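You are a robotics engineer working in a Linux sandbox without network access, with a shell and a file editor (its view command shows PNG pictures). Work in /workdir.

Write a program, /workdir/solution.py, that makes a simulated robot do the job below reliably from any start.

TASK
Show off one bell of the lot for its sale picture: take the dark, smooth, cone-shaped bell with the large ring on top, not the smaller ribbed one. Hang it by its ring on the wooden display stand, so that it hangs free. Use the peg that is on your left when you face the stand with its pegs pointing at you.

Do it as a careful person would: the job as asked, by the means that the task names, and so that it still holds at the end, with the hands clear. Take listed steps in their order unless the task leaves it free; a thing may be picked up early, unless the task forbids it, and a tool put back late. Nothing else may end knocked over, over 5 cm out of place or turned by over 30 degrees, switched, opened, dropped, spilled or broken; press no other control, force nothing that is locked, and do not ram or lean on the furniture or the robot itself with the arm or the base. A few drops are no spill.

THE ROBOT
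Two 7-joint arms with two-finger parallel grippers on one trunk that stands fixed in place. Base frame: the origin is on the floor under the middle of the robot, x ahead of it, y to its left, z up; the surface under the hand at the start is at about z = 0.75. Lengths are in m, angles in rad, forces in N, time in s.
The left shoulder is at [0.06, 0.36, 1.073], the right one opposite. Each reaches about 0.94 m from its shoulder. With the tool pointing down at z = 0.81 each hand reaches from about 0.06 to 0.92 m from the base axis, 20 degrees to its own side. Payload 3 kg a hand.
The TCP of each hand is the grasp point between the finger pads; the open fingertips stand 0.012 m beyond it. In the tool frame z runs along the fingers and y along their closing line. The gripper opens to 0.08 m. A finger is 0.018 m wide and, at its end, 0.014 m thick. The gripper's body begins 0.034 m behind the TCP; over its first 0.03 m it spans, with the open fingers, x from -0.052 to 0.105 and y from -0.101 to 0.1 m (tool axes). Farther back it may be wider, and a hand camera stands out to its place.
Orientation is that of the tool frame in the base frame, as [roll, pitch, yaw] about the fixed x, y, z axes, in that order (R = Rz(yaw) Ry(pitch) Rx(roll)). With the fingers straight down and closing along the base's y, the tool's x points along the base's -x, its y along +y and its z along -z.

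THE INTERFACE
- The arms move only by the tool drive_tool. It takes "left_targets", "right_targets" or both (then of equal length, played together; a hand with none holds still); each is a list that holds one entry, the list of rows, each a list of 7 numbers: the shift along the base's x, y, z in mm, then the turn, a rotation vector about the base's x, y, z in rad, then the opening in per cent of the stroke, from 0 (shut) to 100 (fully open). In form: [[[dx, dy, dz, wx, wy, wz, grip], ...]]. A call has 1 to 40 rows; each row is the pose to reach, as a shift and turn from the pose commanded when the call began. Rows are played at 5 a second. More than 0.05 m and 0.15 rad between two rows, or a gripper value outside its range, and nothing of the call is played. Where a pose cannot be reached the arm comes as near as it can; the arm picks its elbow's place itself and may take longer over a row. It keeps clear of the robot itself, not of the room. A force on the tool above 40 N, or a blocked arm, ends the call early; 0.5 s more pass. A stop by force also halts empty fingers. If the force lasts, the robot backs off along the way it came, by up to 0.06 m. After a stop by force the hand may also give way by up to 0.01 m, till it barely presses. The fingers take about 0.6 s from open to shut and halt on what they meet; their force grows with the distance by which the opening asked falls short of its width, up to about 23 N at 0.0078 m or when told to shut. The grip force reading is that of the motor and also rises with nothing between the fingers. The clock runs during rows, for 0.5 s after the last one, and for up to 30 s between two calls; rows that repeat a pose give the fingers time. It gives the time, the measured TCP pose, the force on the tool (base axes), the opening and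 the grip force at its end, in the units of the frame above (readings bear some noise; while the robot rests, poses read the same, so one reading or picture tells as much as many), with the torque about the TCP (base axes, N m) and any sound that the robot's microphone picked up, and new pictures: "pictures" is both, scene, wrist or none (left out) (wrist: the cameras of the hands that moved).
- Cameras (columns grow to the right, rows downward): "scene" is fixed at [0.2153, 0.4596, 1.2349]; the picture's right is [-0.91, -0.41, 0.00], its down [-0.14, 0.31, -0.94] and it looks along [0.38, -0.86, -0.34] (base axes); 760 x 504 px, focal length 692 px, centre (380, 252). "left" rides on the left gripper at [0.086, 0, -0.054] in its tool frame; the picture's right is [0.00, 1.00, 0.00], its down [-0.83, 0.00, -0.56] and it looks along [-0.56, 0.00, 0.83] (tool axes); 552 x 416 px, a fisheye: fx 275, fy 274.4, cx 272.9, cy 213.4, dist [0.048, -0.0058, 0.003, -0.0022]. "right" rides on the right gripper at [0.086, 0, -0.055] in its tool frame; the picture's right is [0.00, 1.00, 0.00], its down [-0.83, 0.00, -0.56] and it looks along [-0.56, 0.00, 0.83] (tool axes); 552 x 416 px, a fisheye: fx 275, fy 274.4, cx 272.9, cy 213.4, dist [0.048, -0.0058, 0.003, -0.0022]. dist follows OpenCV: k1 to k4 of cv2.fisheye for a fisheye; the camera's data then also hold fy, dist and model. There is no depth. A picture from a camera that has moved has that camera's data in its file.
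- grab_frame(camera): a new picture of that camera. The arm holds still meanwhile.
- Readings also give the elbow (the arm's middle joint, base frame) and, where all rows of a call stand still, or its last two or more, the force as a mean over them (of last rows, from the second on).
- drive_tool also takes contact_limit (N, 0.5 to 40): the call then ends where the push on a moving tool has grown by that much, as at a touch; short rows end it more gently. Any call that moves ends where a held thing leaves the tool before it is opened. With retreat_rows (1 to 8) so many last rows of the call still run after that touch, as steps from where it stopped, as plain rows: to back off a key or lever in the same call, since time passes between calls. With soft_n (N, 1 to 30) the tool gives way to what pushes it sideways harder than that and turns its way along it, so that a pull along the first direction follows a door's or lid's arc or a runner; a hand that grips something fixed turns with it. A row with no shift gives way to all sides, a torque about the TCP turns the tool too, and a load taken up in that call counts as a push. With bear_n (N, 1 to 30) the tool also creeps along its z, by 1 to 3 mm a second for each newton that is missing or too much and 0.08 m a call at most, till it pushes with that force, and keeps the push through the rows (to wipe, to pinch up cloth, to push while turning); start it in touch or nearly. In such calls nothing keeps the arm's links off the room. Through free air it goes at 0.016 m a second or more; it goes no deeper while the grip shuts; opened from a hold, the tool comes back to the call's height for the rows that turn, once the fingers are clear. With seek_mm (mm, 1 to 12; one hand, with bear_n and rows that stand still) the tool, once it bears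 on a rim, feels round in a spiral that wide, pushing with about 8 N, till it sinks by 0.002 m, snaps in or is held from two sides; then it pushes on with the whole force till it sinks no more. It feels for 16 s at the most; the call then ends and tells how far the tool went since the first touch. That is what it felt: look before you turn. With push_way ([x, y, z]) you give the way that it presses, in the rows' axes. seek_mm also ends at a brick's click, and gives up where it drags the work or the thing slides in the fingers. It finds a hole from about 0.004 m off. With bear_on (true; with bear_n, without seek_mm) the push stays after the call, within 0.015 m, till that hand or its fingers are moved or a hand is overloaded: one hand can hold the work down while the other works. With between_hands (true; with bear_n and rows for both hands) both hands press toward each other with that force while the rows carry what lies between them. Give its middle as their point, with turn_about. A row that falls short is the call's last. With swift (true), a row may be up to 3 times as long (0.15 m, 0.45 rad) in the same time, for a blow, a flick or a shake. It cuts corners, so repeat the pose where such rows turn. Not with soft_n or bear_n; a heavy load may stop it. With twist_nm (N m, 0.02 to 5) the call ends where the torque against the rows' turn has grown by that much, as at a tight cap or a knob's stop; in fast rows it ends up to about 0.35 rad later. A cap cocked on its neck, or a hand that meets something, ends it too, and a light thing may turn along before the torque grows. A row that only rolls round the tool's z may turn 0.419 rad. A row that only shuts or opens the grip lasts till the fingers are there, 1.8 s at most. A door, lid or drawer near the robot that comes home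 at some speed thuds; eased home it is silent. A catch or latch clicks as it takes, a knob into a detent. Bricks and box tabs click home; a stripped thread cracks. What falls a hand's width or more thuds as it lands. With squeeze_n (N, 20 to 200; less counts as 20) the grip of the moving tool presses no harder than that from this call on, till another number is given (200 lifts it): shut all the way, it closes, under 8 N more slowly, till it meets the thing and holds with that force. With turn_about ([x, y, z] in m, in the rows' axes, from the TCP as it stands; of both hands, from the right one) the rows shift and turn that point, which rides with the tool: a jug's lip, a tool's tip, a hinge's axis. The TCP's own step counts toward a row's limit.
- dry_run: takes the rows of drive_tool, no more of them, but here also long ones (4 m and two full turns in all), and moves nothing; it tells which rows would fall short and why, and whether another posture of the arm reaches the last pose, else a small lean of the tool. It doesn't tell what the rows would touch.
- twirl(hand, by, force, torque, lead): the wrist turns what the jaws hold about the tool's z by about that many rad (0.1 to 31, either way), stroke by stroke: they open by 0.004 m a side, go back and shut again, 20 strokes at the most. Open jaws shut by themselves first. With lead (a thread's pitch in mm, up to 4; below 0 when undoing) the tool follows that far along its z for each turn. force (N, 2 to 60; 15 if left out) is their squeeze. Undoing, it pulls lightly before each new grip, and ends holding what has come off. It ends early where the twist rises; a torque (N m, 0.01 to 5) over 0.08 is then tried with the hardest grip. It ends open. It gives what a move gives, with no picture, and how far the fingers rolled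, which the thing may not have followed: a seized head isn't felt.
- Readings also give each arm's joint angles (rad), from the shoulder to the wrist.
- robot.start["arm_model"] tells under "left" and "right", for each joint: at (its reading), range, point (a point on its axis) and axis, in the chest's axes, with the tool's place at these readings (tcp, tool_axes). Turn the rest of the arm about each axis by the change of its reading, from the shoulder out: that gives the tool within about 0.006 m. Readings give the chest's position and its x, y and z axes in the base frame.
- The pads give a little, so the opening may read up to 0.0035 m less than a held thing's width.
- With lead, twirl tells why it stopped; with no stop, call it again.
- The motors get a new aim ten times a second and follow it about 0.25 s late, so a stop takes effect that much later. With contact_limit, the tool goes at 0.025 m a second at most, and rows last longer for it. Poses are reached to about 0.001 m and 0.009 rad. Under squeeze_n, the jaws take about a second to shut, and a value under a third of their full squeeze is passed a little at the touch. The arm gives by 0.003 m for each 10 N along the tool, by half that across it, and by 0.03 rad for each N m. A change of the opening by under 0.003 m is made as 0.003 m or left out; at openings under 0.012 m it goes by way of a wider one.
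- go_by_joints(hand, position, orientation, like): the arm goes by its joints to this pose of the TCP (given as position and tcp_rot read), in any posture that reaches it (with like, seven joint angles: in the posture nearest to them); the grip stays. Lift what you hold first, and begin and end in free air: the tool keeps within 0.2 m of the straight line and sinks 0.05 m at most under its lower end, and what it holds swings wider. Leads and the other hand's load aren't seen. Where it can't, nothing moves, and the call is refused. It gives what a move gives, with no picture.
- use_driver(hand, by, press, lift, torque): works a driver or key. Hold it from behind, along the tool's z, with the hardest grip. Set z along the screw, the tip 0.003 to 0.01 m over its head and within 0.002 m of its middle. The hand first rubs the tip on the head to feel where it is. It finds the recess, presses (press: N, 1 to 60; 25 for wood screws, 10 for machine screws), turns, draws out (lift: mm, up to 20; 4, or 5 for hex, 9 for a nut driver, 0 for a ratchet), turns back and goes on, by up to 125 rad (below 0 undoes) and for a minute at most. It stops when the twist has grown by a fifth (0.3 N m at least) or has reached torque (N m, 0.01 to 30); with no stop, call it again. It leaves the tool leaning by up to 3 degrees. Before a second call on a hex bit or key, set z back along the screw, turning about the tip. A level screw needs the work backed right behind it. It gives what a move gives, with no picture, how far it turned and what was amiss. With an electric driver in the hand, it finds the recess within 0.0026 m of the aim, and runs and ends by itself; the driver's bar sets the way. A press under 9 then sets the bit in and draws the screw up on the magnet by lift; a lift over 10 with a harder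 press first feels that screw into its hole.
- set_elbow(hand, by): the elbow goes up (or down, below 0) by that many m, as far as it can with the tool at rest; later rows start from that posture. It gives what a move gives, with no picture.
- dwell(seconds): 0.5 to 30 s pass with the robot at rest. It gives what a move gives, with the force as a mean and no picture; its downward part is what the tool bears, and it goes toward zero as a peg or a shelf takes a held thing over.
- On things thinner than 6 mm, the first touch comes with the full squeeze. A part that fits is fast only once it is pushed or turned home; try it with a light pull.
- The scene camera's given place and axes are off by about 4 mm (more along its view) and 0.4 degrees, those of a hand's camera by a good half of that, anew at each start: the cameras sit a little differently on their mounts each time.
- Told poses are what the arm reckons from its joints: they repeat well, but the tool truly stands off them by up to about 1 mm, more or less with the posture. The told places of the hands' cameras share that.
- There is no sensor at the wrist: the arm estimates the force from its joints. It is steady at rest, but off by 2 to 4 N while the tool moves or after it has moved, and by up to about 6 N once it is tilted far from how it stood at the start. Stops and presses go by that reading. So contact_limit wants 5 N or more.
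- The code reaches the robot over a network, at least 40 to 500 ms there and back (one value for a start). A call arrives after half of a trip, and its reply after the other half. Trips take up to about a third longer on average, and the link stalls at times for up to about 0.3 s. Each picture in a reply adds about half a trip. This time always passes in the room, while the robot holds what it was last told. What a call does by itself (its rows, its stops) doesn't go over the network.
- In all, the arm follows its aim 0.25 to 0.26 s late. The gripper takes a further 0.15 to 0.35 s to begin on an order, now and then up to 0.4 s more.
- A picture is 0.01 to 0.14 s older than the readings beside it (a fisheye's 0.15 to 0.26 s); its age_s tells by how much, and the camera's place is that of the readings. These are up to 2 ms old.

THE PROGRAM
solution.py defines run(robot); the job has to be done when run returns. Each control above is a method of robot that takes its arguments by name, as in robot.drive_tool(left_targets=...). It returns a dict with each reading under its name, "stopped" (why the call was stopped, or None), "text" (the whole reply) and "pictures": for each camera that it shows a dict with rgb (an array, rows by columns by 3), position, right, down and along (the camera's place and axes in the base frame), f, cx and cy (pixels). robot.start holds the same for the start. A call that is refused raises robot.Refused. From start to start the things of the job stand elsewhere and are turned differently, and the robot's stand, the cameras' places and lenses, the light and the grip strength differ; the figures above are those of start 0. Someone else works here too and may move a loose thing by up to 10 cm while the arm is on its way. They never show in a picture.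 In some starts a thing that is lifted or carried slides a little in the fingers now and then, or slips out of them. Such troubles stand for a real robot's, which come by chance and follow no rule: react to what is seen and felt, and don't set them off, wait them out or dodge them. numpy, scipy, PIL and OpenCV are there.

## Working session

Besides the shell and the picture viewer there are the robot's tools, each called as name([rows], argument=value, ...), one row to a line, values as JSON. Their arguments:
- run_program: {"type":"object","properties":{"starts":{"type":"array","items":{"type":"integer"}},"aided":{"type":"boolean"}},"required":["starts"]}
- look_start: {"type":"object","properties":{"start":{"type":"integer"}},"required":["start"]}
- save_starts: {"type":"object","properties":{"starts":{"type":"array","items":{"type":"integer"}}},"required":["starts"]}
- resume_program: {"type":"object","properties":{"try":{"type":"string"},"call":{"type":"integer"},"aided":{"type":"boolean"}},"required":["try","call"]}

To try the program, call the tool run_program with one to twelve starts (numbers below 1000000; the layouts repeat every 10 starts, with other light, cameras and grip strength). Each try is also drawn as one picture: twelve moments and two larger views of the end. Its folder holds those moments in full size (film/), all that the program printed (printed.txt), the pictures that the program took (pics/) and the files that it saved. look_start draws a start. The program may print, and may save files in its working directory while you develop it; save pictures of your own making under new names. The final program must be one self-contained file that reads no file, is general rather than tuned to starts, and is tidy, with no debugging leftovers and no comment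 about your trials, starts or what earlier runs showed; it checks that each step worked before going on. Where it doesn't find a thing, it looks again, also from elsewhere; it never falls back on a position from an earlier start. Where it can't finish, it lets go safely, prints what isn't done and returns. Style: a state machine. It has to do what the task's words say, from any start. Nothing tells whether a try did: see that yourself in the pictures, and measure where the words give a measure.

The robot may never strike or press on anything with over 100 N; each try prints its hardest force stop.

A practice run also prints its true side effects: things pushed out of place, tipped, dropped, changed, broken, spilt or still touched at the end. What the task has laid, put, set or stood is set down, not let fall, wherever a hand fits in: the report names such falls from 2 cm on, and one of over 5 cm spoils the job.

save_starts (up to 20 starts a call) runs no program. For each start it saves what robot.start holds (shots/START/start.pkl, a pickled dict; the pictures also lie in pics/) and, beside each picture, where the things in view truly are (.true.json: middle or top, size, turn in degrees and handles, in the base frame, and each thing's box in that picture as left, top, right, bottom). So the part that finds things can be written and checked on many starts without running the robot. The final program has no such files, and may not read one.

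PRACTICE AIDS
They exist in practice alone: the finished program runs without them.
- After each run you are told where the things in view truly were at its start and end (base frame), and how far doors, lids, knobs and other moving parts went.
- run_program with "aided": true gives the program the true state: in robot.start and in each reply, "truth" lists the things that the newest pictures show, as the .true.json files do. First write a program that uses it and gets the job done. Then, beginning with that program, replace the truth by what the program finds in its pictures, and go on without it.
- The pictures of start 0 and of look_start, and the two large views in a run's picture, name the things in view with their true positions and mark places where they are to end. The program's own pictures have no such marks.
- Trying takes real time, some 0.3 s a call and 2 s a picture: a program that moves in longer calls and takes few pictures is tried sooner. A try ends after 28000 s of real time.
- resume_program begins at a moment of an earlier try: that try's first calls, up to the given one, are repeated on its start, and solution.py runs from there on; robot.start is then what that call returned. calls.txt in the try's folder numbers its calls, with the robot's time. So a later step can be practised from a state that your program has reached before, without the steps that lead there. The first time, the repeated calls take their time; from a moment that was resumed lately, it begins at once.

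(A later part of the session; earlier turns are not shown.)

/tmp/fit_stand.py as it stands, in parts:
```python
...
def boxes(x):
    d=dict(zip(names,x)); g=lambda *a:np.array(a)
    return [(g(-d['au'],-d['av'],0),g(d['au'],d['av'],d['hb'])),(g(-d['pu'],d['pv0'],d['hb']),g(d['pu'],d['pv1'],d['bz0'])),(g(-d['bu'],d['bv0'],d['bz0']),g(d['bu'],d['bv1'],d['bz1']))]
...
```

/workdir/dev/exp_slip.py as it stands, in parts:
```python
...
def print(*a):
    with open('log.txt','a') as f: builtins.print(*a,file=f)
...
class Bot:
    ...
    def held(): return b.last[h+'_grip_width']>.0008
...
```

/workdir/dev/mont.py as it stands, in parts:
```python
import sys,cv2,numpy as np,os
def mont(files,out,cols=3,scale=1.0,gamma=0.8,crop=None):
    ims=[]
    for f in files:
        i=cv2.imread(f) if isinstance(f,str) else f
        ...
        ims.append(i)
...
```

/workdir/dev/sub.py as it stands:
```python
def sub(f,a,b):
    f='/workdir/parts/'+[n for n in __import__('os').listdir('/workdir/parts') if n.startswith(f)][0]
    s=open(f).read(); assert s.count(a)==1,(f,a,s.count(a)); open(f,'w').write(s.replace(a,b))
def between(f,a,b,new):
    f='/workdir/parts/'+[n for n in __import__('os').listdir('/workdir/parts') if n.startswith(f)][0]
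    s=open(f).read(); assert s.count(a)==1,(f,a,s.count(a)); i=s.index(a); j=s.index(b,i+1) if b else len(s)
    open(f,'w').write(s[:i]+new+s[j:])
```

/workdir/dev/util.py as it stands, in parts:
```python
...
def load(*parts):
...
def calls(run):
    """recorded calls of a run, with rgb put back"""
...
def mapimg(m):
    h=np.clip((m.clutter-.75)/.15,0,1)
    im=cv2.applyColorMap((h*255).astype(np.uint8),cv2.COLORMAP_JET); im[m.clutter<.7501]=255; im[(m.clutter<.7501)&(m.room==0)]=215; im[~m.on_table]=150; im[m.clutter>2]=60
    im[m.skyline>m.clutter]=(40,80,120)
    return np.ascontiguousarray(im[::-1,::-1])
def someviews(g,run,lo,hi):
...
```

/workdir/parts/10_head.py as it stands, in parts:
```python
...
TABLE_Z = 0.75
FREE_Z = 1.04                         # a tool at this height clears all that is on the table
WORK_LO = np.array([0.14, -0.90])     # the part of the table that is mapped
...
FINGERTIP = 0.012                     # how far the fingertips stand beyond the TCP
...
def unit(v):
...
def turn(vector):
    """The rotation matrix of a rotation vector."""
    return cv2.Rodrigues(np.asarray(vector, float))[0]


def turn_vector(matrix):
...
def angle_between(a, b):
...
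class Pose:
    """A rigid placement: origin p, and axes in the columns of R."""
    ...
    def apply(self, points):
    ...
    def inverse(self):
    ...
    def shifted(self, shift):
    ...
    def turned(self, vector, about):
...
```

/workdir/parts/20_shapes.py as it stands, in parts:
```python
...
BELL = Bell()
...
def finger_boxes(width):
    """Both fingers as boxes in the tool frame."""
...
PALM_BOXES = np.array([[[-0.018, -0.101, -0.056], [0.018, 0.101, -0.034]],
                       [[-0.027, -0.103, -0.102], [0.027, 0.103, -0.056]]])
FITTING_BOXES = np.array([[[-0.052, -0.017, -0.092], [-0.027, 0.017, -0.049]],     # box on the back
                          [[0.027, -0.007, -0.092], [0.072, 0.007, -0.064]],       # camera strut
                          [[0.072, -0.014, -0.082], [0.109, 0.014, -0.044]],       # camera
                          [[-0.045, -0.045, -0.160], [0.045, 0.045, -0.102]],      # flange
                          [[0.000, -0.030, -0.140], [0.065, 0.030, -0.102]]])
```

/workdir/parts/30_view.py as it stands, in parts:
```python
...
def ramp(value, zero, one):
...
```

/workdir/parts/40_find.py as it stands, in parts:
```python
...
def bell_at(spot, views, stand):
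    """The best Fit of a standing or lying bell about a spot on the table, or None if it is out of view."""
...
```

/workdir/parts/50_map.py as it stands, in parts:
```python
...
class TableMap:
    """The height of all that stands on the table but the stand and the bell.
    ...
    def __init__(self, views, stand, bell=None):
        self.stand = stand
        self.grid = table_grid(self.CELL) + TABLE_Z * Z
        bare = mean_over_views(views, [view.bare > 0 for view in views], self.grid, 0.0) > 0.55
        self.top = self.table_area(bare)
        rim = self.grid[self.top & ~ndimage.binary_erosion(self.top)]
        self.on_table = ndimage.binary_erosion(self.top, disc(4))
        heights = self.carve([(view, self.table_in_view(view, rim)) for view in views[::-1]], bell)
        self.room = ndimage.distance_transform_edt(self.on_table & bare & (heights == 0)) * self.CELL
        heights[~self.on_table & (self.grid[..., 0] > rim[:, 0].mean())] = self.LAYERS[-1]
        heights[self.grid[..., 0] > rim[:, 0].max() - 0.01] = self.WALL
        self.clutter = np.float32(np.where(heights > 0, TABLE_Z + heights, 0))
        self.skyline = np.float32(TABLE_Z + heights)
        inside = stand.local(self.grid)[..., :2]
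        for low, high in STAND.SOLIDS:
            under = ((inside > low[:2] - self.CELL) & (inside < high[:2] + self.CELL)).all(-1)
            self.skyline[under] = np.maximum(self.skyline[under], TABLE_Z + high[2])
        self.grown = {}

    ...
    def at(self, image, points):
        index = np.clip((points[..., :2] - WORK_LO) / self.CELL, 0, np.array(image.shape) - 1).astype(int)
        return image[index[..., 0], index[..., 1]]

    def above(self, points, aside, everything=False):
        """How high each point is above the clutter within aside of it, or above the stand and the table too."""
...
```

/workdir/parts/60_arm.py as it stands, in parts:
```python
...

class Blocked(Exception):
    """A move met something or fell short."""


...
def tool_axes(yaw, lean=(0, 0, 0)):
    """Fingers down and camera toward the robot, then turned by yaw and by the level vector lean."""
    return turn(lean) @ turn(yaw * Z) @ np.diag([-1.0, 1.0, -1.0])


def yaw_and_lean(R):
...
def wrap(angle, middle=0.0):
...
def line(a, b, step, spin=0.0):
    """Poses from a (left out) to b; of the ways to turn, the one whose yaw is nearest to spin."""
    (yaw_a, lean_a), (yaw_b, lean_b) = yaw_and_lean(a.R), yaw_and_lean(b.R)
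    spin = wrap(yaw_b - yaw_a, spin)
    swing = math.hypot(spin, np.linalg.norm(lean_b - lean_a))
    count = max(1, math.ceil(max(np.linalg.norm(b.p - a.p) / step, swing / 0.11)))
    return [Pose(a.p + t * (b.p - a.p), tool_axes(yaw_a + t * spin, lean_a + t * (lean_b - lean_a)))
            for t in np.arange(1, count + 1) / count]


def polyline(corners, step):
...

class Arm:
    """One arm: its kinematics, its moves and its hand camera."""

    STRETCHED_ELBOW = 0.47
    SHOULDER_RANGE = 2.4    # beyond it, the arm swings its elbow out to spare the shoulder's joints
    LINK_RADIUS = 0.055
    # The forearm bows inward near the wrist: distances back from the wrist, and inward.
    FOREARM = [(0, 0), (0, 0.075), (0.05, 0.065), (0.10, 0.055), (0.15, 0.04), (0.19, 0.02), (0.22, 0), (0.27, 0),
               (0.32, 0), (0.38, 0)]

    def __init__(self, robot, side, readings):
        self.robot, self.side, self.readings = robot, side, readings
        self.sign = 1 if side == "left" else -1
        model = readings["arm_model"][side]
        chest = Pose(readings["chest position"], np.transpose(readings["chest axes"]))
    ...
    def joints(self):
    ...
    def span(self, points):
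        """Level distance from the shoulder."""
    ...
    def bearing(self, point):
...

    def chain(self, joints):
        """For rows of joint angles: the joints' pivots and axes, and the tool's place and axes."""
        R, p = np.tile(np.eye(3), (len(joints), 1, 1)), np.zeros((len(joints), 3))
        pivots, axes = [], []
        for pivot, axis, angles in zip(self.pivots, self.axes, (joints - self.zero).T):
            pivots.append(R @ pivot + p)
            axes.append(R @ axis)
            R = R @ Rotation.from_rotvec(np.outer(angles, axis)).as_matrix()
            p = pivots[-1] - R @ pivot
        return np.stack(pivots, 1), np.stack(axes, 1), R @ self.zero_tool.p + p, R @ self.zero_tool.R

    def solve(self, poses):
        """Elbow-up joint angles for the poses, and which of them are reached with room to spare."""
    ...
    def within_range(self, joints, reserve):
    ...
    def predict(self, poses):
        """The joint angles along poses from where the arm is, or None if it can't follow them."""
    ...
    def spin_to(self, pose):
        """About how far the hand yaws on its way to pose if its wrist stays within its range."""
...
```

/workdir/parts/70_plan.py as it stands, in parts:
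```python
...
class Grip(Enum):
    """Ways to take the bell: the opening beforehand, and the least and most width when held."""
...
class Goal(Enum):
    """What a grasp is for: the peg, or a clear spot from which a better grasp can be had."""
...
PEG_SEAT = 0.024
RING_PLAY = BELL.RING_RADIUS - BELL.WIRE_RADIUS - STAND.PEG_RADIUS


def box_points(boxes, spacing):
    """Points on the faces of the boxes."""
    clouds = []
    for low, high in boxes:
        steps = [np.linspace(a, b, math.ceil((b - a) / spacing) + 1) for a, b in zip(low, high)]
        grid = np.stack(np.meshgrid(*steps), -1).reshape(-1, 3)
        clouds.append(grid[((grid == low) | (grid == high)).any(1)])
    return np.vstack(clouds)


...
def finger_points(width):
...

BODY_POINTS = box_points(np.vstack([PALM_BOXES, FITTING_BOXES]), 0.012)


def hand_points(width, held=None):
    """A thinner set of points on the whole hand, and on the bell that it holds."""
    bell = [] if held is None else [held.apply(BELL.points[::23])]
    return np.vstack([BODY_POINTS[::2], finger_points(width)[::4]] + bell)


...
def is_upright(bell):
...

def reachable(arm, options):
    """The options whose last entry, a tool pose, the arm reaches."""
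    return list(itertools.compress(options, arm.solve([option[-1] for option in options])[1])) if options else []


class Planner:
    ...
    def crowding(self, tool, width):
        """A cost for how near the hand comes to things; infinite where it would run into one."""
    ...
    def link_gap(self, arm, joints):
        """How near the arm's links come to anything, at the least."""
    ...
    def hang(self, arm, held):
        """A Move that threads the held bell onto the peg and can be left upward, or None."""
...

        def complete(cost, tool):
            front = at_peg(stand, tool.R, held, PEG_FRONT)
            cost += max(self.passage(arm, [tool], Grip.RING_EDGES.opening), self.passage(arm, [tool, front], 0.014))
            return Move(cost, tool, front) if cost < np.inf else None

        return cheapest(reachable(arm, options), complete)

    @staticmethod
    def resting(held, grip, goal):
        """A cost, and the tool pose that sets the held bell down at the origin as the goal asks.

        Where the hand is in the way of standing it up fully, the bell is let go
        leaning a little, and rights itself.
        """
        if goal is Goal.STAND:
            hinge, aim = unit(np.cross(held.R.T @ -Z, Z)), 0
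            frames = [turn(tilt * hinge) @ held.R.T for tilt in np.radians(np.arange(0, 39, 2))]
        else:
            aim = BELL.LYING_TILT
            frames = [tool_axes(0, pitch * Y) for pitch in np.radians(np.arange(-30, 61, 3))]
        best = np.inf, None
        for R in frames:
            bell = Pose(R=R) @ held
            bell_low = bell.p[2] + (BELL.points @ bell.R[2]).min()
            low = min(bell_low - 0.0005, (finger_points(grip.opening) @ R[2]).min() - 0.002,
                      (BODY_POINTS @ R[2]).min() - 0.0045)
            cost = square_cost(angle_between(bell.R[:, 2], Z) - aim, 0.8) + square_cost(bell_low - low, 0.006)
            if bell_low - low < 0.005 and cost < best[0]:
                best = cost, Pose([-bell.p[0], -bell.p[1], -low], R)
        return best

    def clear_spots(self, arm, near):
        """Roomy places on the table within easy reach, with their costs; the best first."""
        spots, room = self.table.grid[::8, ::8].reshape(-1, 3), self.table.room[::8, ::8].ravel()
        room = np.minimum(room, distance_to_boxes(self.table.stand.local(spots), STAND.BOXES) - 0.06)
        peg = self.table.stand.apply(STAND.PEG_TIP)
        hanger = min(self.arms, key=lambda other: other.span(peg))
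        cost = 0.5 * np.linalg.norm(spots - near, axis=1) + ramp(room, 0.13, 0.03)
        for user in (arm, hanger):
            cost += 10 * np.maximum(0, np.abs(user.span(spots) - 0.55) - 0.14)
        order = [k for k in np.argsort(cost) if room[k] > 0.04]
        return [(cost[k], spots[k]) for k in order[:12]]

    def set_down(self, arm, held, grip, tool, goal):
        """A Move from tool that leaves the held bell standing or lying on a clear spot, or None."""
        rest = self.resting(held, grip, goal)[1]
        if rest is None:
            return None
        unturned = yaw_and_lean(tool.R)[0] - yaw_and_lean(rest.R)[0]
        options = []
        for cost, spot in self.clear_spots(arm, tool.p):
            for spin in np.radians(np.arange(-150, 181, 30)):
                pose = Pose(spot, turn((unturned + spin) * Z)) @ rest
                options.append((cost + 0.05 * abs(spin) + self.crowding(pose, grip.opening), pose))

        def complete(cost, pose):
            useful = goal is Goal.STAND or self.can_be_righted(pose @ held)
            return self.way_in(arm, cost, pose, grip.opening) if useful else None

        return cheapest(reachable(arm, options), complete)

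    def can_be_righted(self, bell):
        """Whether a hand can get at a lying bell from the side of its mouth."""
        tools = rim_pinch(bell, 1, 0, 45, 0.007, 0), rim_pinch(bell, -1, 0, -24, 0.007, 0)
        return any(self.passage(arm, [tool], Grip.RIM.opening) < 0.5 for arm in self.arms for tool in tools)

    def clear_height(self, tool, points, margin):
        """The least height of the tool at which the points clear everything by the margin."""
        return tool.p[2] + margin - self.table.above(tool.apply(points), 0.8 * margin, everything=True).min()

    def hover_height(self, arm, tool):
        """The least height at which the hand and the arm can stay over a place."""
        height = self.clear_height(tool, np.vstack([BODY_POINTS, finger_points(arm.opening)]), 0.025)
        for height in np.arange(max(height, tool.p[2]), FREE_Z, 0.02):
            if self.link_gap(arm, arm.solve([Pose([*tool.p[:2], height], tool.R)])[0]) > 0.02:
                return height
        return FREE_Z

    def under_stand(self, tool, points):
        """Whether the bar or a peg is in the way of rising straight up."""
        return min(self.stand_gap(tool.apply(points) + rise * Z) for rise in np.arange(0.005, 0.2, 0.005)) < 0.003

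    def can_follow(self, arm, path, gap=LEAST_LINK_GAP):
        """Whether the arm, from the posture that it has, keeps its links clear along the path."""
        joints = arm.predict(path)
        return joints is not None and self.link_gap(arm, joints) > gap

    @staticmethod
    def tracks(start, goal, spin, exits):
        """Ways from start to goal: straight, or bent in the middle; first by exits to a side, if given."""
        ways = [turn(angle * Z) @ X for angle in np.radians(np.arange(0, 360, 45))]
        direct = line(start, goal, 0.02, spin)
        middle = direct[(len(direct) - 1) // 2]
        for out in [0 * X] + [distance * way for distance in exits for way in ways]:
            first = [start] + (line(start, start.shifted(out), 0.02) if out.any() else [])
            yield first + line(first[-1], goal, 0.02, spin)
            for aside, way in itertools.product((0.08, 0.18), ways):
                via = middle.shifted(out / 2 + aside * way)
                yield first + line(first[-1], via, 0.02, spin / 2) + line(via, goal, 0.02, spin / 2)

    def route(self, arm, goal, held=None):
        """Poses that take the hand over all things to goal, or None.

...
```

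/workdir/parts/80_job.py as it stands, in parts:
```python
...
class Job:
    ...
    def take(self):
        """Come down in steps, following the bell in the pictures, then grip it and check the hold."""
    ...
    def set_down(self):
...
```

View /tmp/a.png

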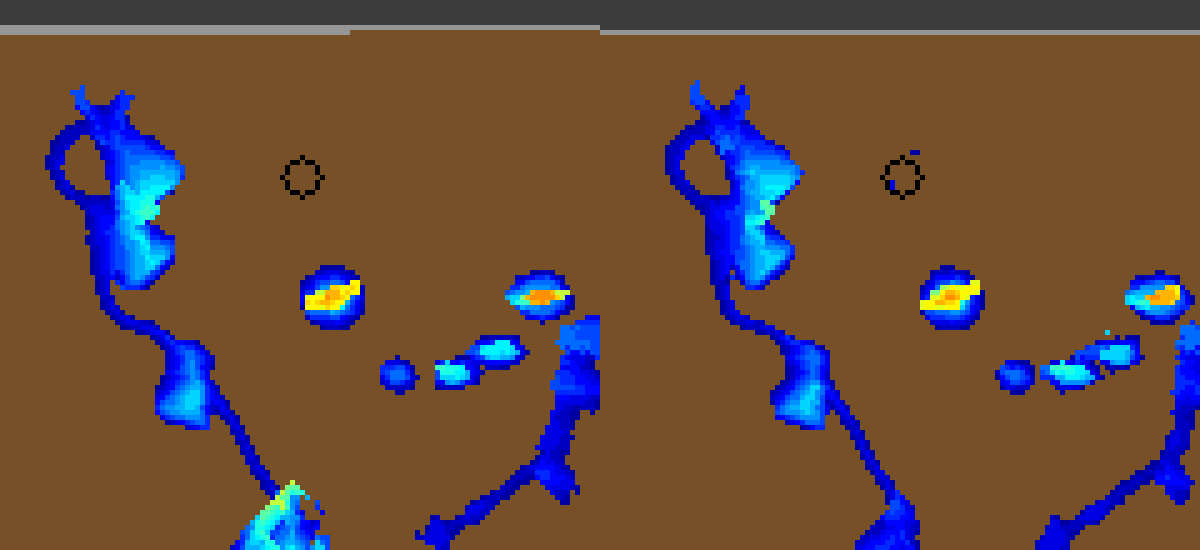

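```bash
cd /workdir && sed -i 's/im\[m.skyline>m.clutter\]=/im[m.skyline>np.maximum(m.clutter,.7501)]=/' dev/util.py && cat >> dev/util.py <<'E'
def scene(g,name,run=None):
    """bell, planner and arms from a pickled map"""
    bp,bR,sp,sR,d=pickle.load(open(f'/tmp/{name}.pkl','rb')); m=g['TableMap'].__new__(g['TableMap']); m.__dict__.update(d); m.stand=g['Pose'](sp,sR); m.grown={}
    R=dict(pickle.load(open(f'/workdir/runs/{run or name}/calls.pkl','rb'))[0][2]); arms=[g['Arm'](None,s,R) for s in('left','right')]
    return g['Pose'](bp,bR),g['Planner'](arms,m),arms
E
cat > /tmp/a8.py <<'E'
import sys,time; sys.path.insert(0,'/workdir/dev')
from util import *
g=load(); globals().update({k:v for k,v in g.items() if not k.startswith('__')})
np.set_printoptions(precision=3,suppress=True,linewidth=200); rng=np.random.default_rng(0)
for run in ('017_start13','017_start11'):
    bell,P,arms=scene(g,run); arm=arms[0]; b=arm.bearing(bell.p); up=is_upright(bell)
    T=[];Q=[]
    for _ in range(12000):
        lean,dr,spin,bey,aside=rng.uniform([20,-50,-180,0.002,-.007],[70,50,180,.008,.007])
        R=tool_axes(b+np.radians(spin),np.radians(lean)*(turn((b+np.radians(dr))*Z)@-Y))
        pt=bell.apply(BELL.RING_MIDDLE if up else BELL.RIM_MIDDLE)
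        T.append(Pose(pt+R@[aside,0,bey-FINGERTIP],R)); Q.append((lean,dr,spin,bey*1000,aside*1000))
    j,ok=arm.solve(T); conv=(np.linalg.norm(arm.chain(j)[2]-[t.p for t in T],axis=1)<.001)&arm.within_range(j,0.02)
    cr=np.array([P.crowding(t,.026 if up else .04) if c else np.inf for t,c in zip(T,conv)]); print(run,conv.sum(),np.isfinite(cr).sum())
    for i in np.argsort(cr)[:10]:
        if np.isfinite(cr[i]): print('  lean,dir,spin,beyond,aside',np.round(Q[i]),'cost %.2f'%cr[i],j[i][[3,6]],'closing in bell',np.round(bell.R.T@T[i].R[:,1],2))
E
python /tmp/a8.py
```

```text
017_start13 2792 11
  lean,dir,spin,beyond,aside [ 38.   0. -96.   2.   6.] cost 1.04 [ 0.537 -1.678] closing in bell [ 0.77 -0.06  0.63]
  lean,dir,spin,beyond,aside [ 40.  -2. -88.   4.   4.] cost 1.12 [ 0.554 -1.586] closing in bell [0.75 0.08 0.66]
  lean,dir,spin,beyond,aside [37. -1. 11.  3.  4.] cost 1.99 [0.59  0.176] closing in bell [-0.2   0.97 -0.14]
  lean,dir,spin,beyond,aside [ 41. -10.  90.   4.   3.] cost 2.28 [0.587 1.393] closing in bell [-0.75 -0.08 -0.66]
  lean,dir,spin,beyond,aside [  42.   -3. -108.    3.    3.] cost 3.10 [ 0.654 -1.948] closing in bell [ 0.71 -0.25  0.66]
  lean,dir,spin,beyond,aside [41. -2. 87.  5. -6.] cost 3.10 [0.544 1.482] closing in bell [-0.75 -0.   -0.67]
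  lean,dir,spin,beyond,aside [38.  1. 87.  2.  5.] cost 3.10 [0.549 1.541] closing in bell [-0.77  0.01 -0.63]
  lean,dir,spin,beyond,aside [  39.    6. -107.    2.    4.] cost 3.10 [ 0.526 -1.79 ] closing in bell [ 0.76 -0.28  0.59]
  lean,dir,spin,beyond,aside [ 41.  -3. -89.   3.  -6.] cost 3.10 [ 0.646 -1.595] closing in bell [0.74 0.07 0.67]
  lean,dir,spin,beyond,aside [ 40.  -4. -90.   4.  -5.] cost 3.10 [ 0.576 -1.632] closing in bell [0.75 0.05 0.66]
017_start11 5542 0
```

```bash
cd /workdir && python - <<'E'
import sys; sys.path.insert(0,'/workdir/dev')
from sub import *
sub('50','''        self.room = ndimage.distance_transform_edt(self.on_table & bare & (heights == 0)) * self.CELL
''','''        self.room = ndimage.distance_transform_edt(self.on_table & bare & (heights == 0)) * self.CELL
        self.inland = ndimage.distance_transform_edt(self.on_table) * self.CELL
''')
sub('60','''    def chain(self, joints):''','''    def wrist(self, places, pointing):
        """Where the wrist is for tools at the places whose fingers point that way."""
        flange = places - self.HAND_LENGTH * pointing
        back = self.shoulder - flange
        return flange + self.WRIST_OFFSET * unit(back - pointing * (back * pointing).sum(-1, keepdims=True))

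    def chain(self, joints):''')
sub('60',"    LINK_RADIUS = 0.055\n","    HAND_LENGTH = 0.21\n    WRIST_OFFSET = 0.088\n    LINK_RADIUS = 0.055\n")
between('70','''    @staticmethod
    def tracks(''',None,'''    @staticmethod
    def plain_tracks(start, goal, spin):
        """Ways from start to goal: straight, or bent in the middle."""
        direct = line(start, goal, 0.02, spin)
        yield [start] + direct
        for aside, angle in itertools.product((0.08, 0.18), np.radians(np.arange(0, 360, 45))):
            via = direct[(len(direct) - 1) // 2].shifted(aside * turn(angle * Z) @ X)
            yield [start] + line(start, via, 0.02, spin / 2) + line(via, goal, 0.02, spin / 2)

    def fall_harm(self, arm, places, heights):
        """How bad a fall of the bell from these heights would be: near things, the table's edge or the end of reach."""
        room, inland = self.table.at(self.table.room, places), self.table.at(self.table.inland, places)
        bounce = ramp(heights, 0.005, 0.06) * (0.3 + ramp(room / (0.03 + heights), 1, 0))
        return (0.12 + bounce) * (1 + 3 * ramp(arm.span(places), 0.7, 0.85)) + 3 * ramp(inland / (0.05 + heights), 1, 0)

    def low_tracks(self, arm, goal, held, spin):
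        """Ways on which a fall of the held bell would do least harm, found by breeding their corners.

        A corner is the bell's x and y, and the hand's spin about it.
        """
        start = arm.pose
        first, last = ((tool @ held).apply(BELL.points) for tool in (start, goal))
        foot = np.r_[first.mean(0)[:2], first[:, 2].min()]
        rig = np.vstack([start.p, start.p + start.R[:, 2], underside(start.apply(hand_points(arm.opening, held)))]) - foot
        stretch = max(0.705, np.linalg.norm(arm.wrist(start.p, start.R[:, 2]) - arm.shoulder) + 0.001)

        def harm(corners):
            rows = np.linalg.norm(np.diff(corners, axis=1) / [CARRY_STEP, CARRY_STEP, TURN_STEP], axis=2)
            track = resample(corners, rows, 32)
            places = np.dstack([track[..., :2], np.full(track.shape[:2], TABLE_Z)])
            cos, sin = np.cos(track[..., 2:]), np.sin(track[..., 2:])
            points = places[:, :, None] + np.stack(np.broadcast_arrays(
                cos * rig[:, 0] - sin * rig[:, 1], sin * rig[:, 0] + cos * rig[:, 1], rig[:, 2]), -1)
            wrist = arm.wrist(points[:, :, 0], points[:, :, 1] - points[:, :, 0])
            heights = np.maximum(CARRY_MARGIN - self.table.above(points[:, :, 2:], 0.012, everything=True).min(2),
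                                 0.07 - self.table.above(wrist, 0.065, everything=True))
            heights[:, 0], heights[:, -1] = foot[2] - TABLE_Z, last[:, 2].min() - TABLE_Z
            rows = np.hypot(rows.sum(1, keepdims=True) / 31, np.diff(heights) / CARRY_STEP)
            bearings = np.arctan2(*(wrist - arm.shoulder).T[1::-1]).T
            roll = arm.joints[6] + arm.sign * (track[..., 2] - bearings + bearings[:, :1])
            excess = ramp(np.linalg.norm(wrist - arm.shoulder, axis=2), stretch, stretch + 0.02)
            excess += np.abs(roll - np.clip(roll, arm.low[6] + 0.15, arm.high[6] - 0.15))
            harms = self.fall_harm(arm, places, heights)
            return (rows * (harms[:, 1:] + harms[:, :-1]) / 2).sum(1) + 20 * excess.sum(1)

        straight = np.linspace(np.r_[foot[:2], 0], np.r_[last.mean(0)[:2], spin], 6)
        spread = np.outer([0, 0.7, 1, 1, 0.7, 0], [0.1, 0.1, 0.8])
        for corners in breed(straight, spread, harm):
            poses = [start.turned(angle * Z, foot).shifted([x - foot[0], y - foot[1], 0]) for x, y, angle in corners[:-1]]
            yield [start] + [pose for a, b, angle in zip(poses, poses[1:] + [goal], np.diff(corners[:, 2]))
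                             for pose in line(a, b, 0.012, angle)]

    def route(self, arm, goal, held=None):
        """Poses that take the hand over all things to goal, or None.

        A held bell is kept low and away from other things, so that a fall does little harm.
        """
        start, carrying = arm.pose, held is not None
        points = hand_points(arm.opening, held)
        spin = wrap(yaw_and_lean(goal.R)[0] - yaw_and_lean(start.R)[0], arm.spin_to(goal))
        tracks = [*self.plain_tracks(start, goal, spin), *(self.low_tracks(arm, goal, held, spin) if carrying else ())]
        routes = []
        for track in tracks:
            need = np.array([self.clear_height(pose, points, CARRY_MARGIN if carrying else 0.02) for pose in track])
            need = ndimage.maximum_filter1d(need if carrying else np.maximum(need, [pose.p[2] for pose in track]), 3)
            if need.max() > FREE_Z + 0.1:
                continue
            steps = np.arange(len(track))
            heights = (need - 0.025 * np.abs(steps - steps[:, None])).max(1)
            for extra in (0, 0.03, 0.08):
                path = [start] + [Pose([*pose.p[:2], z + extra], pose.R) for pose, z in zip(track, heights)] + [goal]
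                routes.append((self.route_cost(arm, path, held) + 30 * extra, path))
        for _, path in sorted(routes, key=lambda route: route[0]):
            path = respaced(path, CARRY_STEP if carrying else 0.04)
            if self.can_follow(arm, path):
                return path
        return None

    def route_cost(self, arm, path, held):
        rows = rows_between(path, CARRY_STEP)
        if held is None:
            return 0.03 * rows.sum()
        bells = np.array([(pose @ held).apply(BELL.points[::23]) for pose in path])
        harms = self.fall_harm(arm, bells.mean(1), np.maximum(0, bells[..., 2].min(1) - TABLE_Z))
        return rows @ (harms[1:] + harms[:-1]) / 2


''')
sub('70','''def reachable(arm, options):''','''def underside(points):
    """The lowest of the points in each cell of a level grid."""
    points = points[np.argsort(points[:, 2])]
    return points[np.unique(np.floor(points[:, :2] / 0.009), axis=0, return_index=True)[1]]


def resample(corners, lengths, count):
    """So many evenly spaced points on each of the polylines, whose sides have these lengths."""
    ends = np.cumsum(lengths, axis=1)[:, None]
    passed = ramp(np.linspace(0, 1, count)[:, None] * ends[..., -1:], ends - lengths[:, None], ends + 1e-9)
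    return corners[:, :1] + passed @ np.diff(corners, axis=1)


def breed(middle, spread, cost, rounds=24, brood=160):
    """Seek arrays about middle for which cost is low, by varying the best ever less. Gives the best of some rounds."""
    chance = np.random.default_rng(0)
    best, costs, winners = middle[None], cost(middle[None]), []
    for scale in np.geomspace(1.2, 0.08, rounds):
        change = chance.normal(size=(brood, *middle.shape)) * (chance.random((brood, *middle.shape)) < 0.4)
        young = best[chance.integers(len(best), size=brood)] + scale * spread * change
        best, costs = np.vstack([best, young]), np.r_[costs, cost(young)]
        order = np.argsort(costs)[:brood // 8]
        best, costs = best[order], costs[order]
        winners.append(best[0])
    return winners[::-3]


def reachable(arm, options):''')
sub('70','''RING_PLAY = ''','''CARRY_STEP = 0.035    # from row to row
CARRY_MARGIN = 0.008  # above the table and all on it
RING_PLAY = ''')
sub('70',"self.table.above(tool.apply(points), 0.8 * margin, everything=True)","self.table.above(tool.apply(points), max(0.008, 0.8 * margin), everything=True)")
sub('70',"return np.vstack([BODY_POINTS[::2], finger_points(width)[::4]] + bell)","return np.vstack([BODY_POINTS, finger_points(width)[::3]] + bell)")
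sub('70','"""A thinner set of points on the whole hand,','"""Points on the whole hand,')
sub('60',"swing / 0.11)","swing / TURN_STEP)")
sub('60','''class Blocked(Exception):''','''TURN_STEP = 0.11    # from row to row


class Blocked(Exception):''')
sub('60','''class Arm:
''','''def rows_between(path, step):
    """How many rows each piece of the path needs."""
    places, frames = np.array([pose.p for pose in path]), np.array([pose.R for pose in path])
    turns = np.linalg.norm(turn_vector(frames[1:] @ frames[:-1].transpose(0, 2, 1)), axis=1)
    return np.maximum(np.linalg.norm(np.diff(places, axis=0), axis=1) / step, turns / TURN_STEP)


def respaced(path, step):
    """Poses along a path (its start left out) that lie up to a row apart and cut none of its corners."""
    path = path[:1] + polyline(path, step / 3)
    kept, first = [], 0
    for last in range(2, len(path)):
        chord = unit(path[last].p - path[first].p)
        bulge = max(np.linalg.norm(np.cross(pose.p - path[first].p, chord)) for pose in path[first:last])
        if bulge > 0.003 or rows_between([path[first], path[last]], step)[0] > 1.2:
            first = last - 1
            kept.append(path[first])
    return kept + path[-1:]


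class Arm:
''')
E
cat > /tmp/a9.py <<'E'
import sys,time; sys.path.insert(0,'/workdir/dev')
from util import *
g=load(); globals().update({k:v for k,v in g.items() if not k.startswith('__')})
np.set_printoptions(precision=3,suppress=True,linewidth=200); ims=[]
for spec in sys.argv[1:]:
    run,ki,k=spec.split(':'); ki=int(ki);k=int(k); name=f'{run}_{k}'
    if not os.path.exists(f'/tmp/{name}.pkl'):
        arms,V,T,stand=someviews(g,run,0,k); V0=[v for v in V if v.call<=k-10]; c=np.array(T['ring top bell']['centre'])
        vs=[v for v in V if v.call<=ki][-3:]
        bell=max((bell_at(np.r_[c[:2]+d,.75],vs,stand) for d in ([0,0],[-.008,.01],[.008,.01],[0,-.01])),key=bell_score).pose
        m=TableMap(V0[-26:],stand,bell)
        pickle.dump((bell.p,bell.R,stand.p,stand.R,{k:v for k,v in m.__dict__.items() if k!='stand'}),open(f'/tmp/{name}.pkl','wb')); del V,V0
    bell,P,arms=scene(g,name,run); C=pickle.load(open(f'/workdir/runs/{run}/calls.pkl','rb'))
    for n,kw,rep in C[:k+1]: arms[0].readings.update(rep)
    arm=min(arms,key=lambda a:np.linalg.norm(a.pose.p-bell.p)); arm.opening=arm.width; held=arm.pose.inverse()@bell
    if is_upright(bell): goal=P.hang(arm,held).entry
    else: mv=P.set_down(arm,held,Grip.RIM,arm.pose,Goal.STAND) or P.set_down(arm,held,Grip.RIM,arm.pose,Goal.LIE); goal=mv.tool.shifted(.016*Z)
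    t=time.time(); r=P.route(arm,goal,held); print(spec,'%.1fs'%(time.time()-t),len(r),'cost %.1f'%P.route_cost(arm,[arm.pose]+r,held),' '.join('%.0f'%(((p@held).apply(BELL.points[::23])[:,2].min()-TABLE_Z)*1000) for p in r))
    im=cv2.resize(mapimg(P.table),None,fx=2,fy=2,interpolation=0); px=lambda p:tuple(((np.array([1.24,.9])-p[:2])/.002).astype(int)[::-1].tolist())
    for i,p in enumerate(r):
        cv2.circle(im,px((p@held).p),2,(0,0,255),-1)
        if i%5==0: cv2.line(im,px(p.apply(np.array([0,-.1,-.05]))),px(p.apply(np.array([0,.1,-.05]))),(0,150,0),1); cv2.line(im,px(p.apply(np.array([0,0,-.05]))),px(p.apply(np.array([.1,0,-.05]))),(0,150,0),1)
    ims.append(im[100:520,230:680])
mont(ims,'/tmp/a.png',3,1,1)
E
python /tmp/a9.py 017_start11:36:48 017_start3:33:53 017_start14:102:128 017_start3:68:96 015_start6:36:49 017_start12:35:49
```

```text
017_start11:36:48 1.4s 30 cost 26.9 8 8 32 46 56 54 39 28 11 8 11 11 10 8 8 8 8 11 22 55 80 80 113 130 132 163 197 197 165 154
017_start3:33:53 1.8s 24 cost 24.4 18 22 41 50 53 51 44 17 9 8 29 62 96 129 129 154 188 201 206 206 204 202 177 154Traceback (most recent call last):
  File "/tmp/a9.py", line 18, in <module>
    t=time.time(); r=P.route(arm,goal,held); print(spec,'%.1fs'%(time.time()-t),len(r),'cost %.1f'%P.route_cost(arm,[arm.pose]+r,held),' '.join('%.0f'%(((p@held).apply(BELL.points[::23])[:,2].min()-TABLE_Z)*1000) for p in r))
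                                                                                ~~~^^^
TypeError: object of type 'NoneType' has no len()
```

View /tmp/a.png

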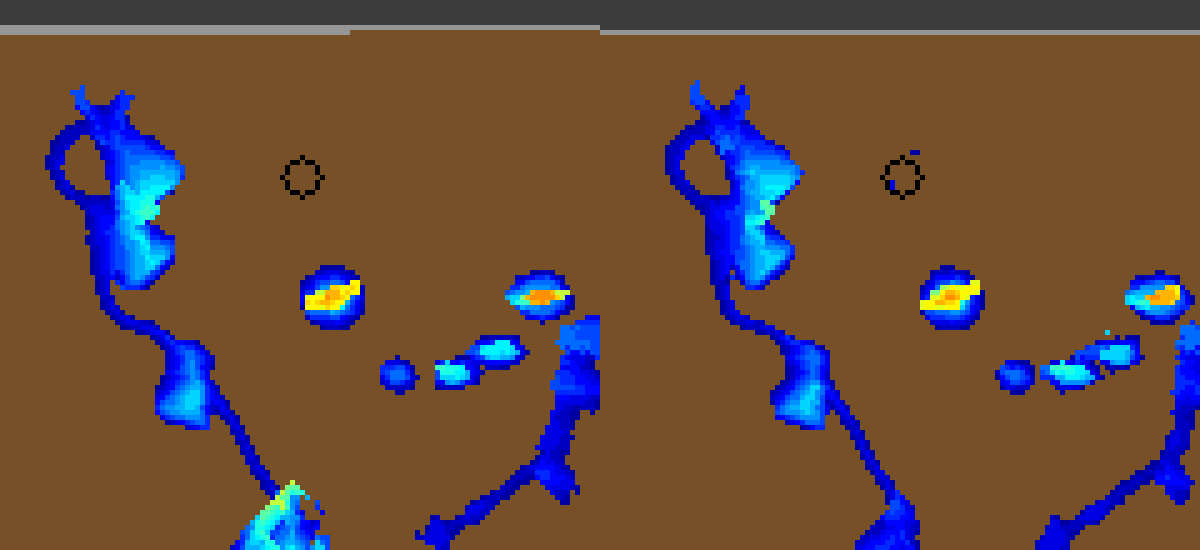

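```bash
cd /workdir && python - <<'E'
import sys; sys.path.insert(0,'/workdir/dev')
from sub import *
between('70','    def fall_harm(','    def route(','''    def fall_harm(self, arm, places, heights, tilts):
        """How bad it would be if the bell fell from these heights, with its axis so far off the vertical.

        It is worse near things, near the table's edge and at the end of the arm's reach.
        """
        room, inland = self.table.at(self.table.room, places), self.table.at(self.table.inland, places)
        bounce = ramp(heights, 0.005, 0.06) * (0.3 + ramp(room / (0.03 + heights), 1, 0))
        harm = 0.12 + bounce + 0.2 * ramp(tilts, 0.1, 0.9) ** 2
        return harm * (1 + 3 * ramp(arm.span(places), 0.7, 0.85)) + 3 * ramp(inland / (0.05 + heights), 1, 0)

    def low_tracks(self, arm, goal, held, spin):
        """Ways on which a fall of the held bell would do least harm, found by breeding their corners.

        A corner holds the tool's x and y, its yaw and its lean.
        """
        start = arm.pose
        bell = held.apply(BELL.points[::47])
        rig = np.float32(np.vstack([bell, box_points(finger_boxes(arm.opening), 0.03), BODY_EDGES]))
        stretch = max(0.705, np.linalg.norm(arm.wrist(start.p, start.R[:, 2]) - arm.shoulder) + 0.001)

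        def harm(corners):
            rows = np.linalg.norm(np.diff(corners, axis=1) / ([CARRY_STEP] * 2 + [TURN_STEP] * 3), axis=2)
            track = resample(corners, rows, 32)
            places, frames = track[..., :3] * [1, 1, 0], tool_axes(track[..., 2], track[..., [3, 4, 4]] * [1, 1, 0])
            points = np.float32(places[:, :, None]) + rig @ np.float32(frames).swapaxes(2, 3)
            wrist = arm.wrist(places + start.p[2] * Z, frames[..., 2]) - start.p[2] * Z
            levels = np.maximum(CARRY_MARGIN - self.table.above(points, 0.012, everything=True).min(2),
                                0.07 - self.table.above(wrist, 0.065, everything=True))
            levels[:, 0], levels[:, -1] = start.p[2], goal.p[2]
            rows = np.hypot(rows.sum(1, keepdims=True) / 31, np.diff(levels) / CARRY_STEP)
            reach = wrist + levels[..., None] * Z - arm.shoulder
            bearings = np.arctan2(reach[..., 1], reach[..., 0])
            roll = arm.joints[6] + arm.sign * (track[..., 2] - track[:, :1, 2] - bearings + bearings[:, :1])
            excess = ramp(np.linalg.norm(reach, axis=2), stretch, stretch + 0.02)
            excess += np.abs(roll - np.clip(roll, arm.low[6] + 0.15, arm.high[6] - 0.15))
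            harms = self.fall_harm(arm, points[:, :, 0], levels + points[:, :, :len(bell), 2].min(2) - TABLE_Z,
                                   np.arccos(np.clip(frames[..., 2, :] @ held.R[:, 2], -1, 1)))
            return (rows * (harms[:, 1:] + harms[:, :-1]) / 2).sum(1) + 20 * excess.sum(1)

        (yaw, lean), last_lean = yaw_and_lean(start.R), yaw_and_lean(goal.R)[1]
        straight = np.linspace(np.r_[start.p[:2], yaw, lean[:2]], np.r_[goal.p[:2], yaw + spin, last_lean[:2]], 7)
        spread = np.outer([0, 0.5, 0.8, 1, 1, 0.7, 0], [0.1, 0.1, 0.8, 0.25, 0.25])
        for corners in breed(straight, spread, harm):
            poses = [Pose([x, y, start.p[2]], tool_axes(yaw, [*lean, 0])) for x, y, yaw, *lean in corners]
            yield [start] + [pose for a, b, angle in zip(poses, poses[1:], np.diff(corners[:, 2]))
                             for pose in line(a, b, 0.012, angle)]

''')
sub('70','''        harms = self.fall_harm(arm, bells.mean(1), np.maximum(0, bells[..., 2].min(1) - TABLE_Z))
''','''        tilts = np.array([angle_between(pose.R @ held.R[:, 2], Z) for pose in path])
        harms = self.fall_harm(arm, bells.mean(1), np.maximum(0, bells[..., 2].min(1) - TABLE_Z), tilts)
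''')
between('70','def underside(','def resample(','')
sub('70','''def box_points(boxes, spacing):
    """Points on the faces of the boxes."""''','''def box_points(boxes, spacing, faces=1):
    """Points that lie on at least so many faces of one of the boxes."""''')
sub('70',"grid[((grid == low) | (grid == high)).any(1)]","grid[((grid == low) | (grid == high)).sum(1) >= faces]")
sub('70',"FITTING_BOXES]), 0.012)\n","FITTING_BOXES]), 0.012)\nBODY_EDGES = box_points(np.vstack([PALM_BOXES, FITTING_BOXES]), 0.017, faces=2)\n")
sub('70',"rounds=24, brood=160","rounds=40, brood=120")
sub('70',"winners[::-3]","winners[::-4]")
sub('60','''    return turn(lean) @ turn(yaw * Z) @ np.diag([-1.0, 1.0, -1.0])''','''    return turn(lean) @ turn(np.multiply.outer(yaw, Z)) @ np.diag([-1.0, 1.0, -1.0])''')
sub('10','''    """The rotation matrix of a rotation vector."""
    return cv2.Rodrigues(np.asarray(vector, float))[0]''','''    """The rotation matrix of a rotation vector, or those of an array of them."""
    vector = np.asarray(vector, float)
    if vector.ndim == 1:
        return cv2.Rodrigues(vector)[0]
    return Rotation.from_rotvec(vector.reshape(-1, 3)).as_matrix().reshape(*vector.shape, 3)''')
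sub('50','''        index = np.clip((points[..., :2] - WORK_LO) / self.CELL, 0, np.array(image.shape) - 1).astype(int)
        return image[index[..., 0], index[..., 1]]''','''        rows, columns = (np.clip((points[..., k] - float(WORK_LO[k])) / self.CELL, 0, image.shape[k] - 1).astype(np.int32)
                         for k in (0, 1))
        return image.take(rows * image.shape[1] + columns)''')
E
sed -i "s/t=time.time(); r=P.route(arm,goal,held); print/t=time.time(); r=P.route(arm,goal,held)\n    if r is None: print(spec,'None',arm.joints,bell.p,arm.pose.p); continue\n    print/; s/for p in r))$/for p in r),'tilt',max(round(np.degrees(angle_between((p@held).R[:,2],Z))) for p in r))/" /tmp/a9.py
python /tmp/a9.py 017_start11:36:48 017_start3:33:53 017_start14:102:128 017_start3:68:96 015_start6:36:49 017_start12:35:49
```

```text
017_start11:36:48 1.3s 44 cost 23.9 9 9 9 8 9 9 9 12 18 19 11 8 8 8 8 8 8 8 8 9 8 8 8 8 8 8 8 8 8 8 8 8 21 26 55 88 119 126 126 163 197 197 165 154 tilt 26
017_start3:33:53 1.4s 24 cost 24.9 18 22 41 50 53 51 44 17 9 8 29 62 96 129 129 154 188 201 206 206 204 202 177 154 tilt 25
017_start14:102:128 None [ 0.29   1.384 -0.056  0.745 -0.19   0.438 -2.747] [0.912 0.133 0.75 ] [0.912 0.133 0.792]
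017_start3:68:96 1.0s 22 cost 31.8 34 68 102 102 77 52 58 58 42 17 8 8 8 8 8 8 8 8 8 8 8 17 tilt 108
015_start6:36:49 1.1s 24 cost 21.7 34 69 68 49 16 8 8 8 8 8 8 8 39 73 106 139 173 206 206 206 202 202 167 156 tilt 2
017_start12:35:49 1.1s 44 cost 11.1 8 8 8 8 8 8 8 8 8 8 8 8 8 8 8 8 8 8 8 8 8 8 8 8 8 8 8 8 8 8 8 8 8 8 8 8 8 8 38 72 106 109 144 156 tilt 18
```

View /tmp/a.png

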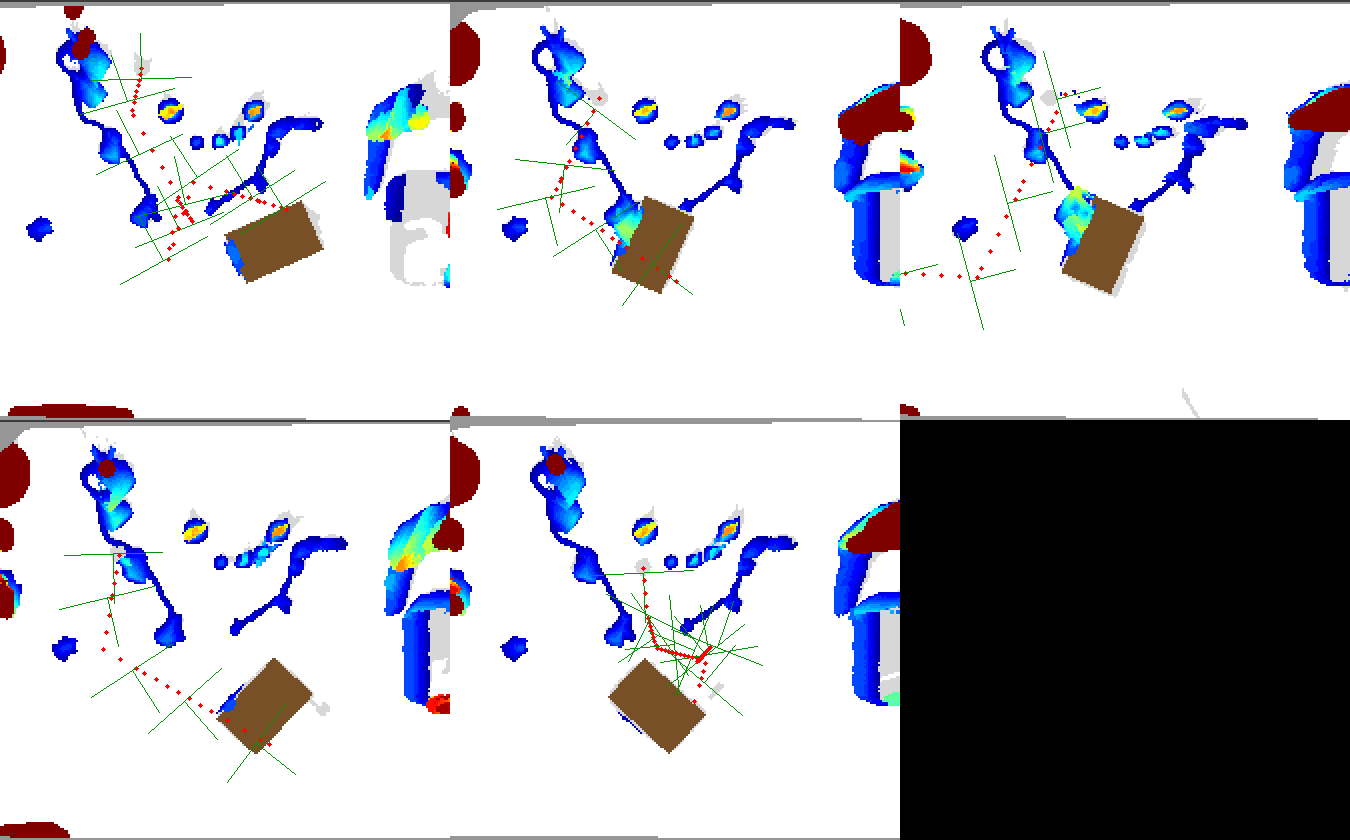

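```bash
cd /workdir && cat > /tmp/a10.py <<'E'
exec(open('/tmp/a9.py').read().split("    t=time.time(); r=P.route")[0]+'''
    ob=g['breed']
    def br(m,s,c,**k):
        w=ob(m,s,c,**k); print(spec,'ES',np.round(c(np.array(w)),1)); print(w[0]); return w
    g['breed']=br
    rc=P.route_cost; cf=P.can_follow; n=[0]
    def f(arm,path,gap=.007):
        j=arm.predict(path); n[0]+=1
        if n[0]<5: print('   try cost %.1f'%rc(arm,[arm.pose]+path,held),None if j is None else round(P.link_gap(arm,j),3),len(path))
        return cf(arm,path,gap)
    P.can_follow=f; P.route(arm,goal,held); g['breed']=ob
''')
E
python /tmp/a10.py 017_start3:33:53 017_start14:102:128 015_start6:36:49
```

```text
017_start3:33:53 ES [18.9 19.5 19.9 20.9 23.7 25.3 27.3 27.5 27.5 29.1]
[[ 0.842  0.142 -0.679 -0.097 -0.462]
 [ 0.794  0.119 -0.647 -0.092 -0.281]
 [ 0.707  0.105  0.034 -0.194 -0.123]
 [ 0.647  0.249  0.324  0.028 -0.067]
 [ 0.525  0.244  0.83   0.179  0.106]
 [ 0.512  0.067  1.005  0.145  0.098]
 [ 0.48   0.     1.069  0.075  0.112]]
   try cost 18.8 -0.01 33
   try cost 18.8 -0.009 34
   try cost 19.5 -0.028 32
   try cost 19.7 -0.039 31
017_start14:102:128 ES [15.1 15.4 15.6 16.1 16.6 16.6 18.2 21.6 24.7 33.3]
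[[ 0.912  0.133  3.092 -0.031 -0.596]
 [ 0.828  0.156  3.506 -0.141 -0.305]
 [ 0.782  0.114  3.496 -0.176 -0.251]
 [ 0.731  0.061  3.68   0.137 -0.056]
 [ 0.533 -0.115  4.553  0.516  0.015]
 [ 0.567 -0.038  5.238  0.546  0.203]
 [ 0.488 -0.009  5.309  0.501  0.345]]
   try cost 16.6 -0.06 36
   try cost 17.2 -0.061 37
   try cost 17.6 -0.06 36
   try cost 18.6 -0.06 38
015_start6:36:49 ES [12.7 12.7 12.7 12.8 12.8 13.1 13.2 13.8 18.2 21.1]
[[ 0.768  0.202  0.02  -0.207  0.086]
 [ 0.732  0.268  0.075 -0.16   0.05 ]
 [ 0.684  0.255  0.89  -0.411 -0.233]
 [ 0.653  0.244  1.09   0.06  -0.076]
 [ 0.706  0.23   1.001 -0.302 -0.025]
 [ 0.358  0.173  1.041 -0.168 -0.067]
 [ 0.389 -0.099  0.941 -0.2   -0.121]]
   try cost 21.7 0.151 24
```

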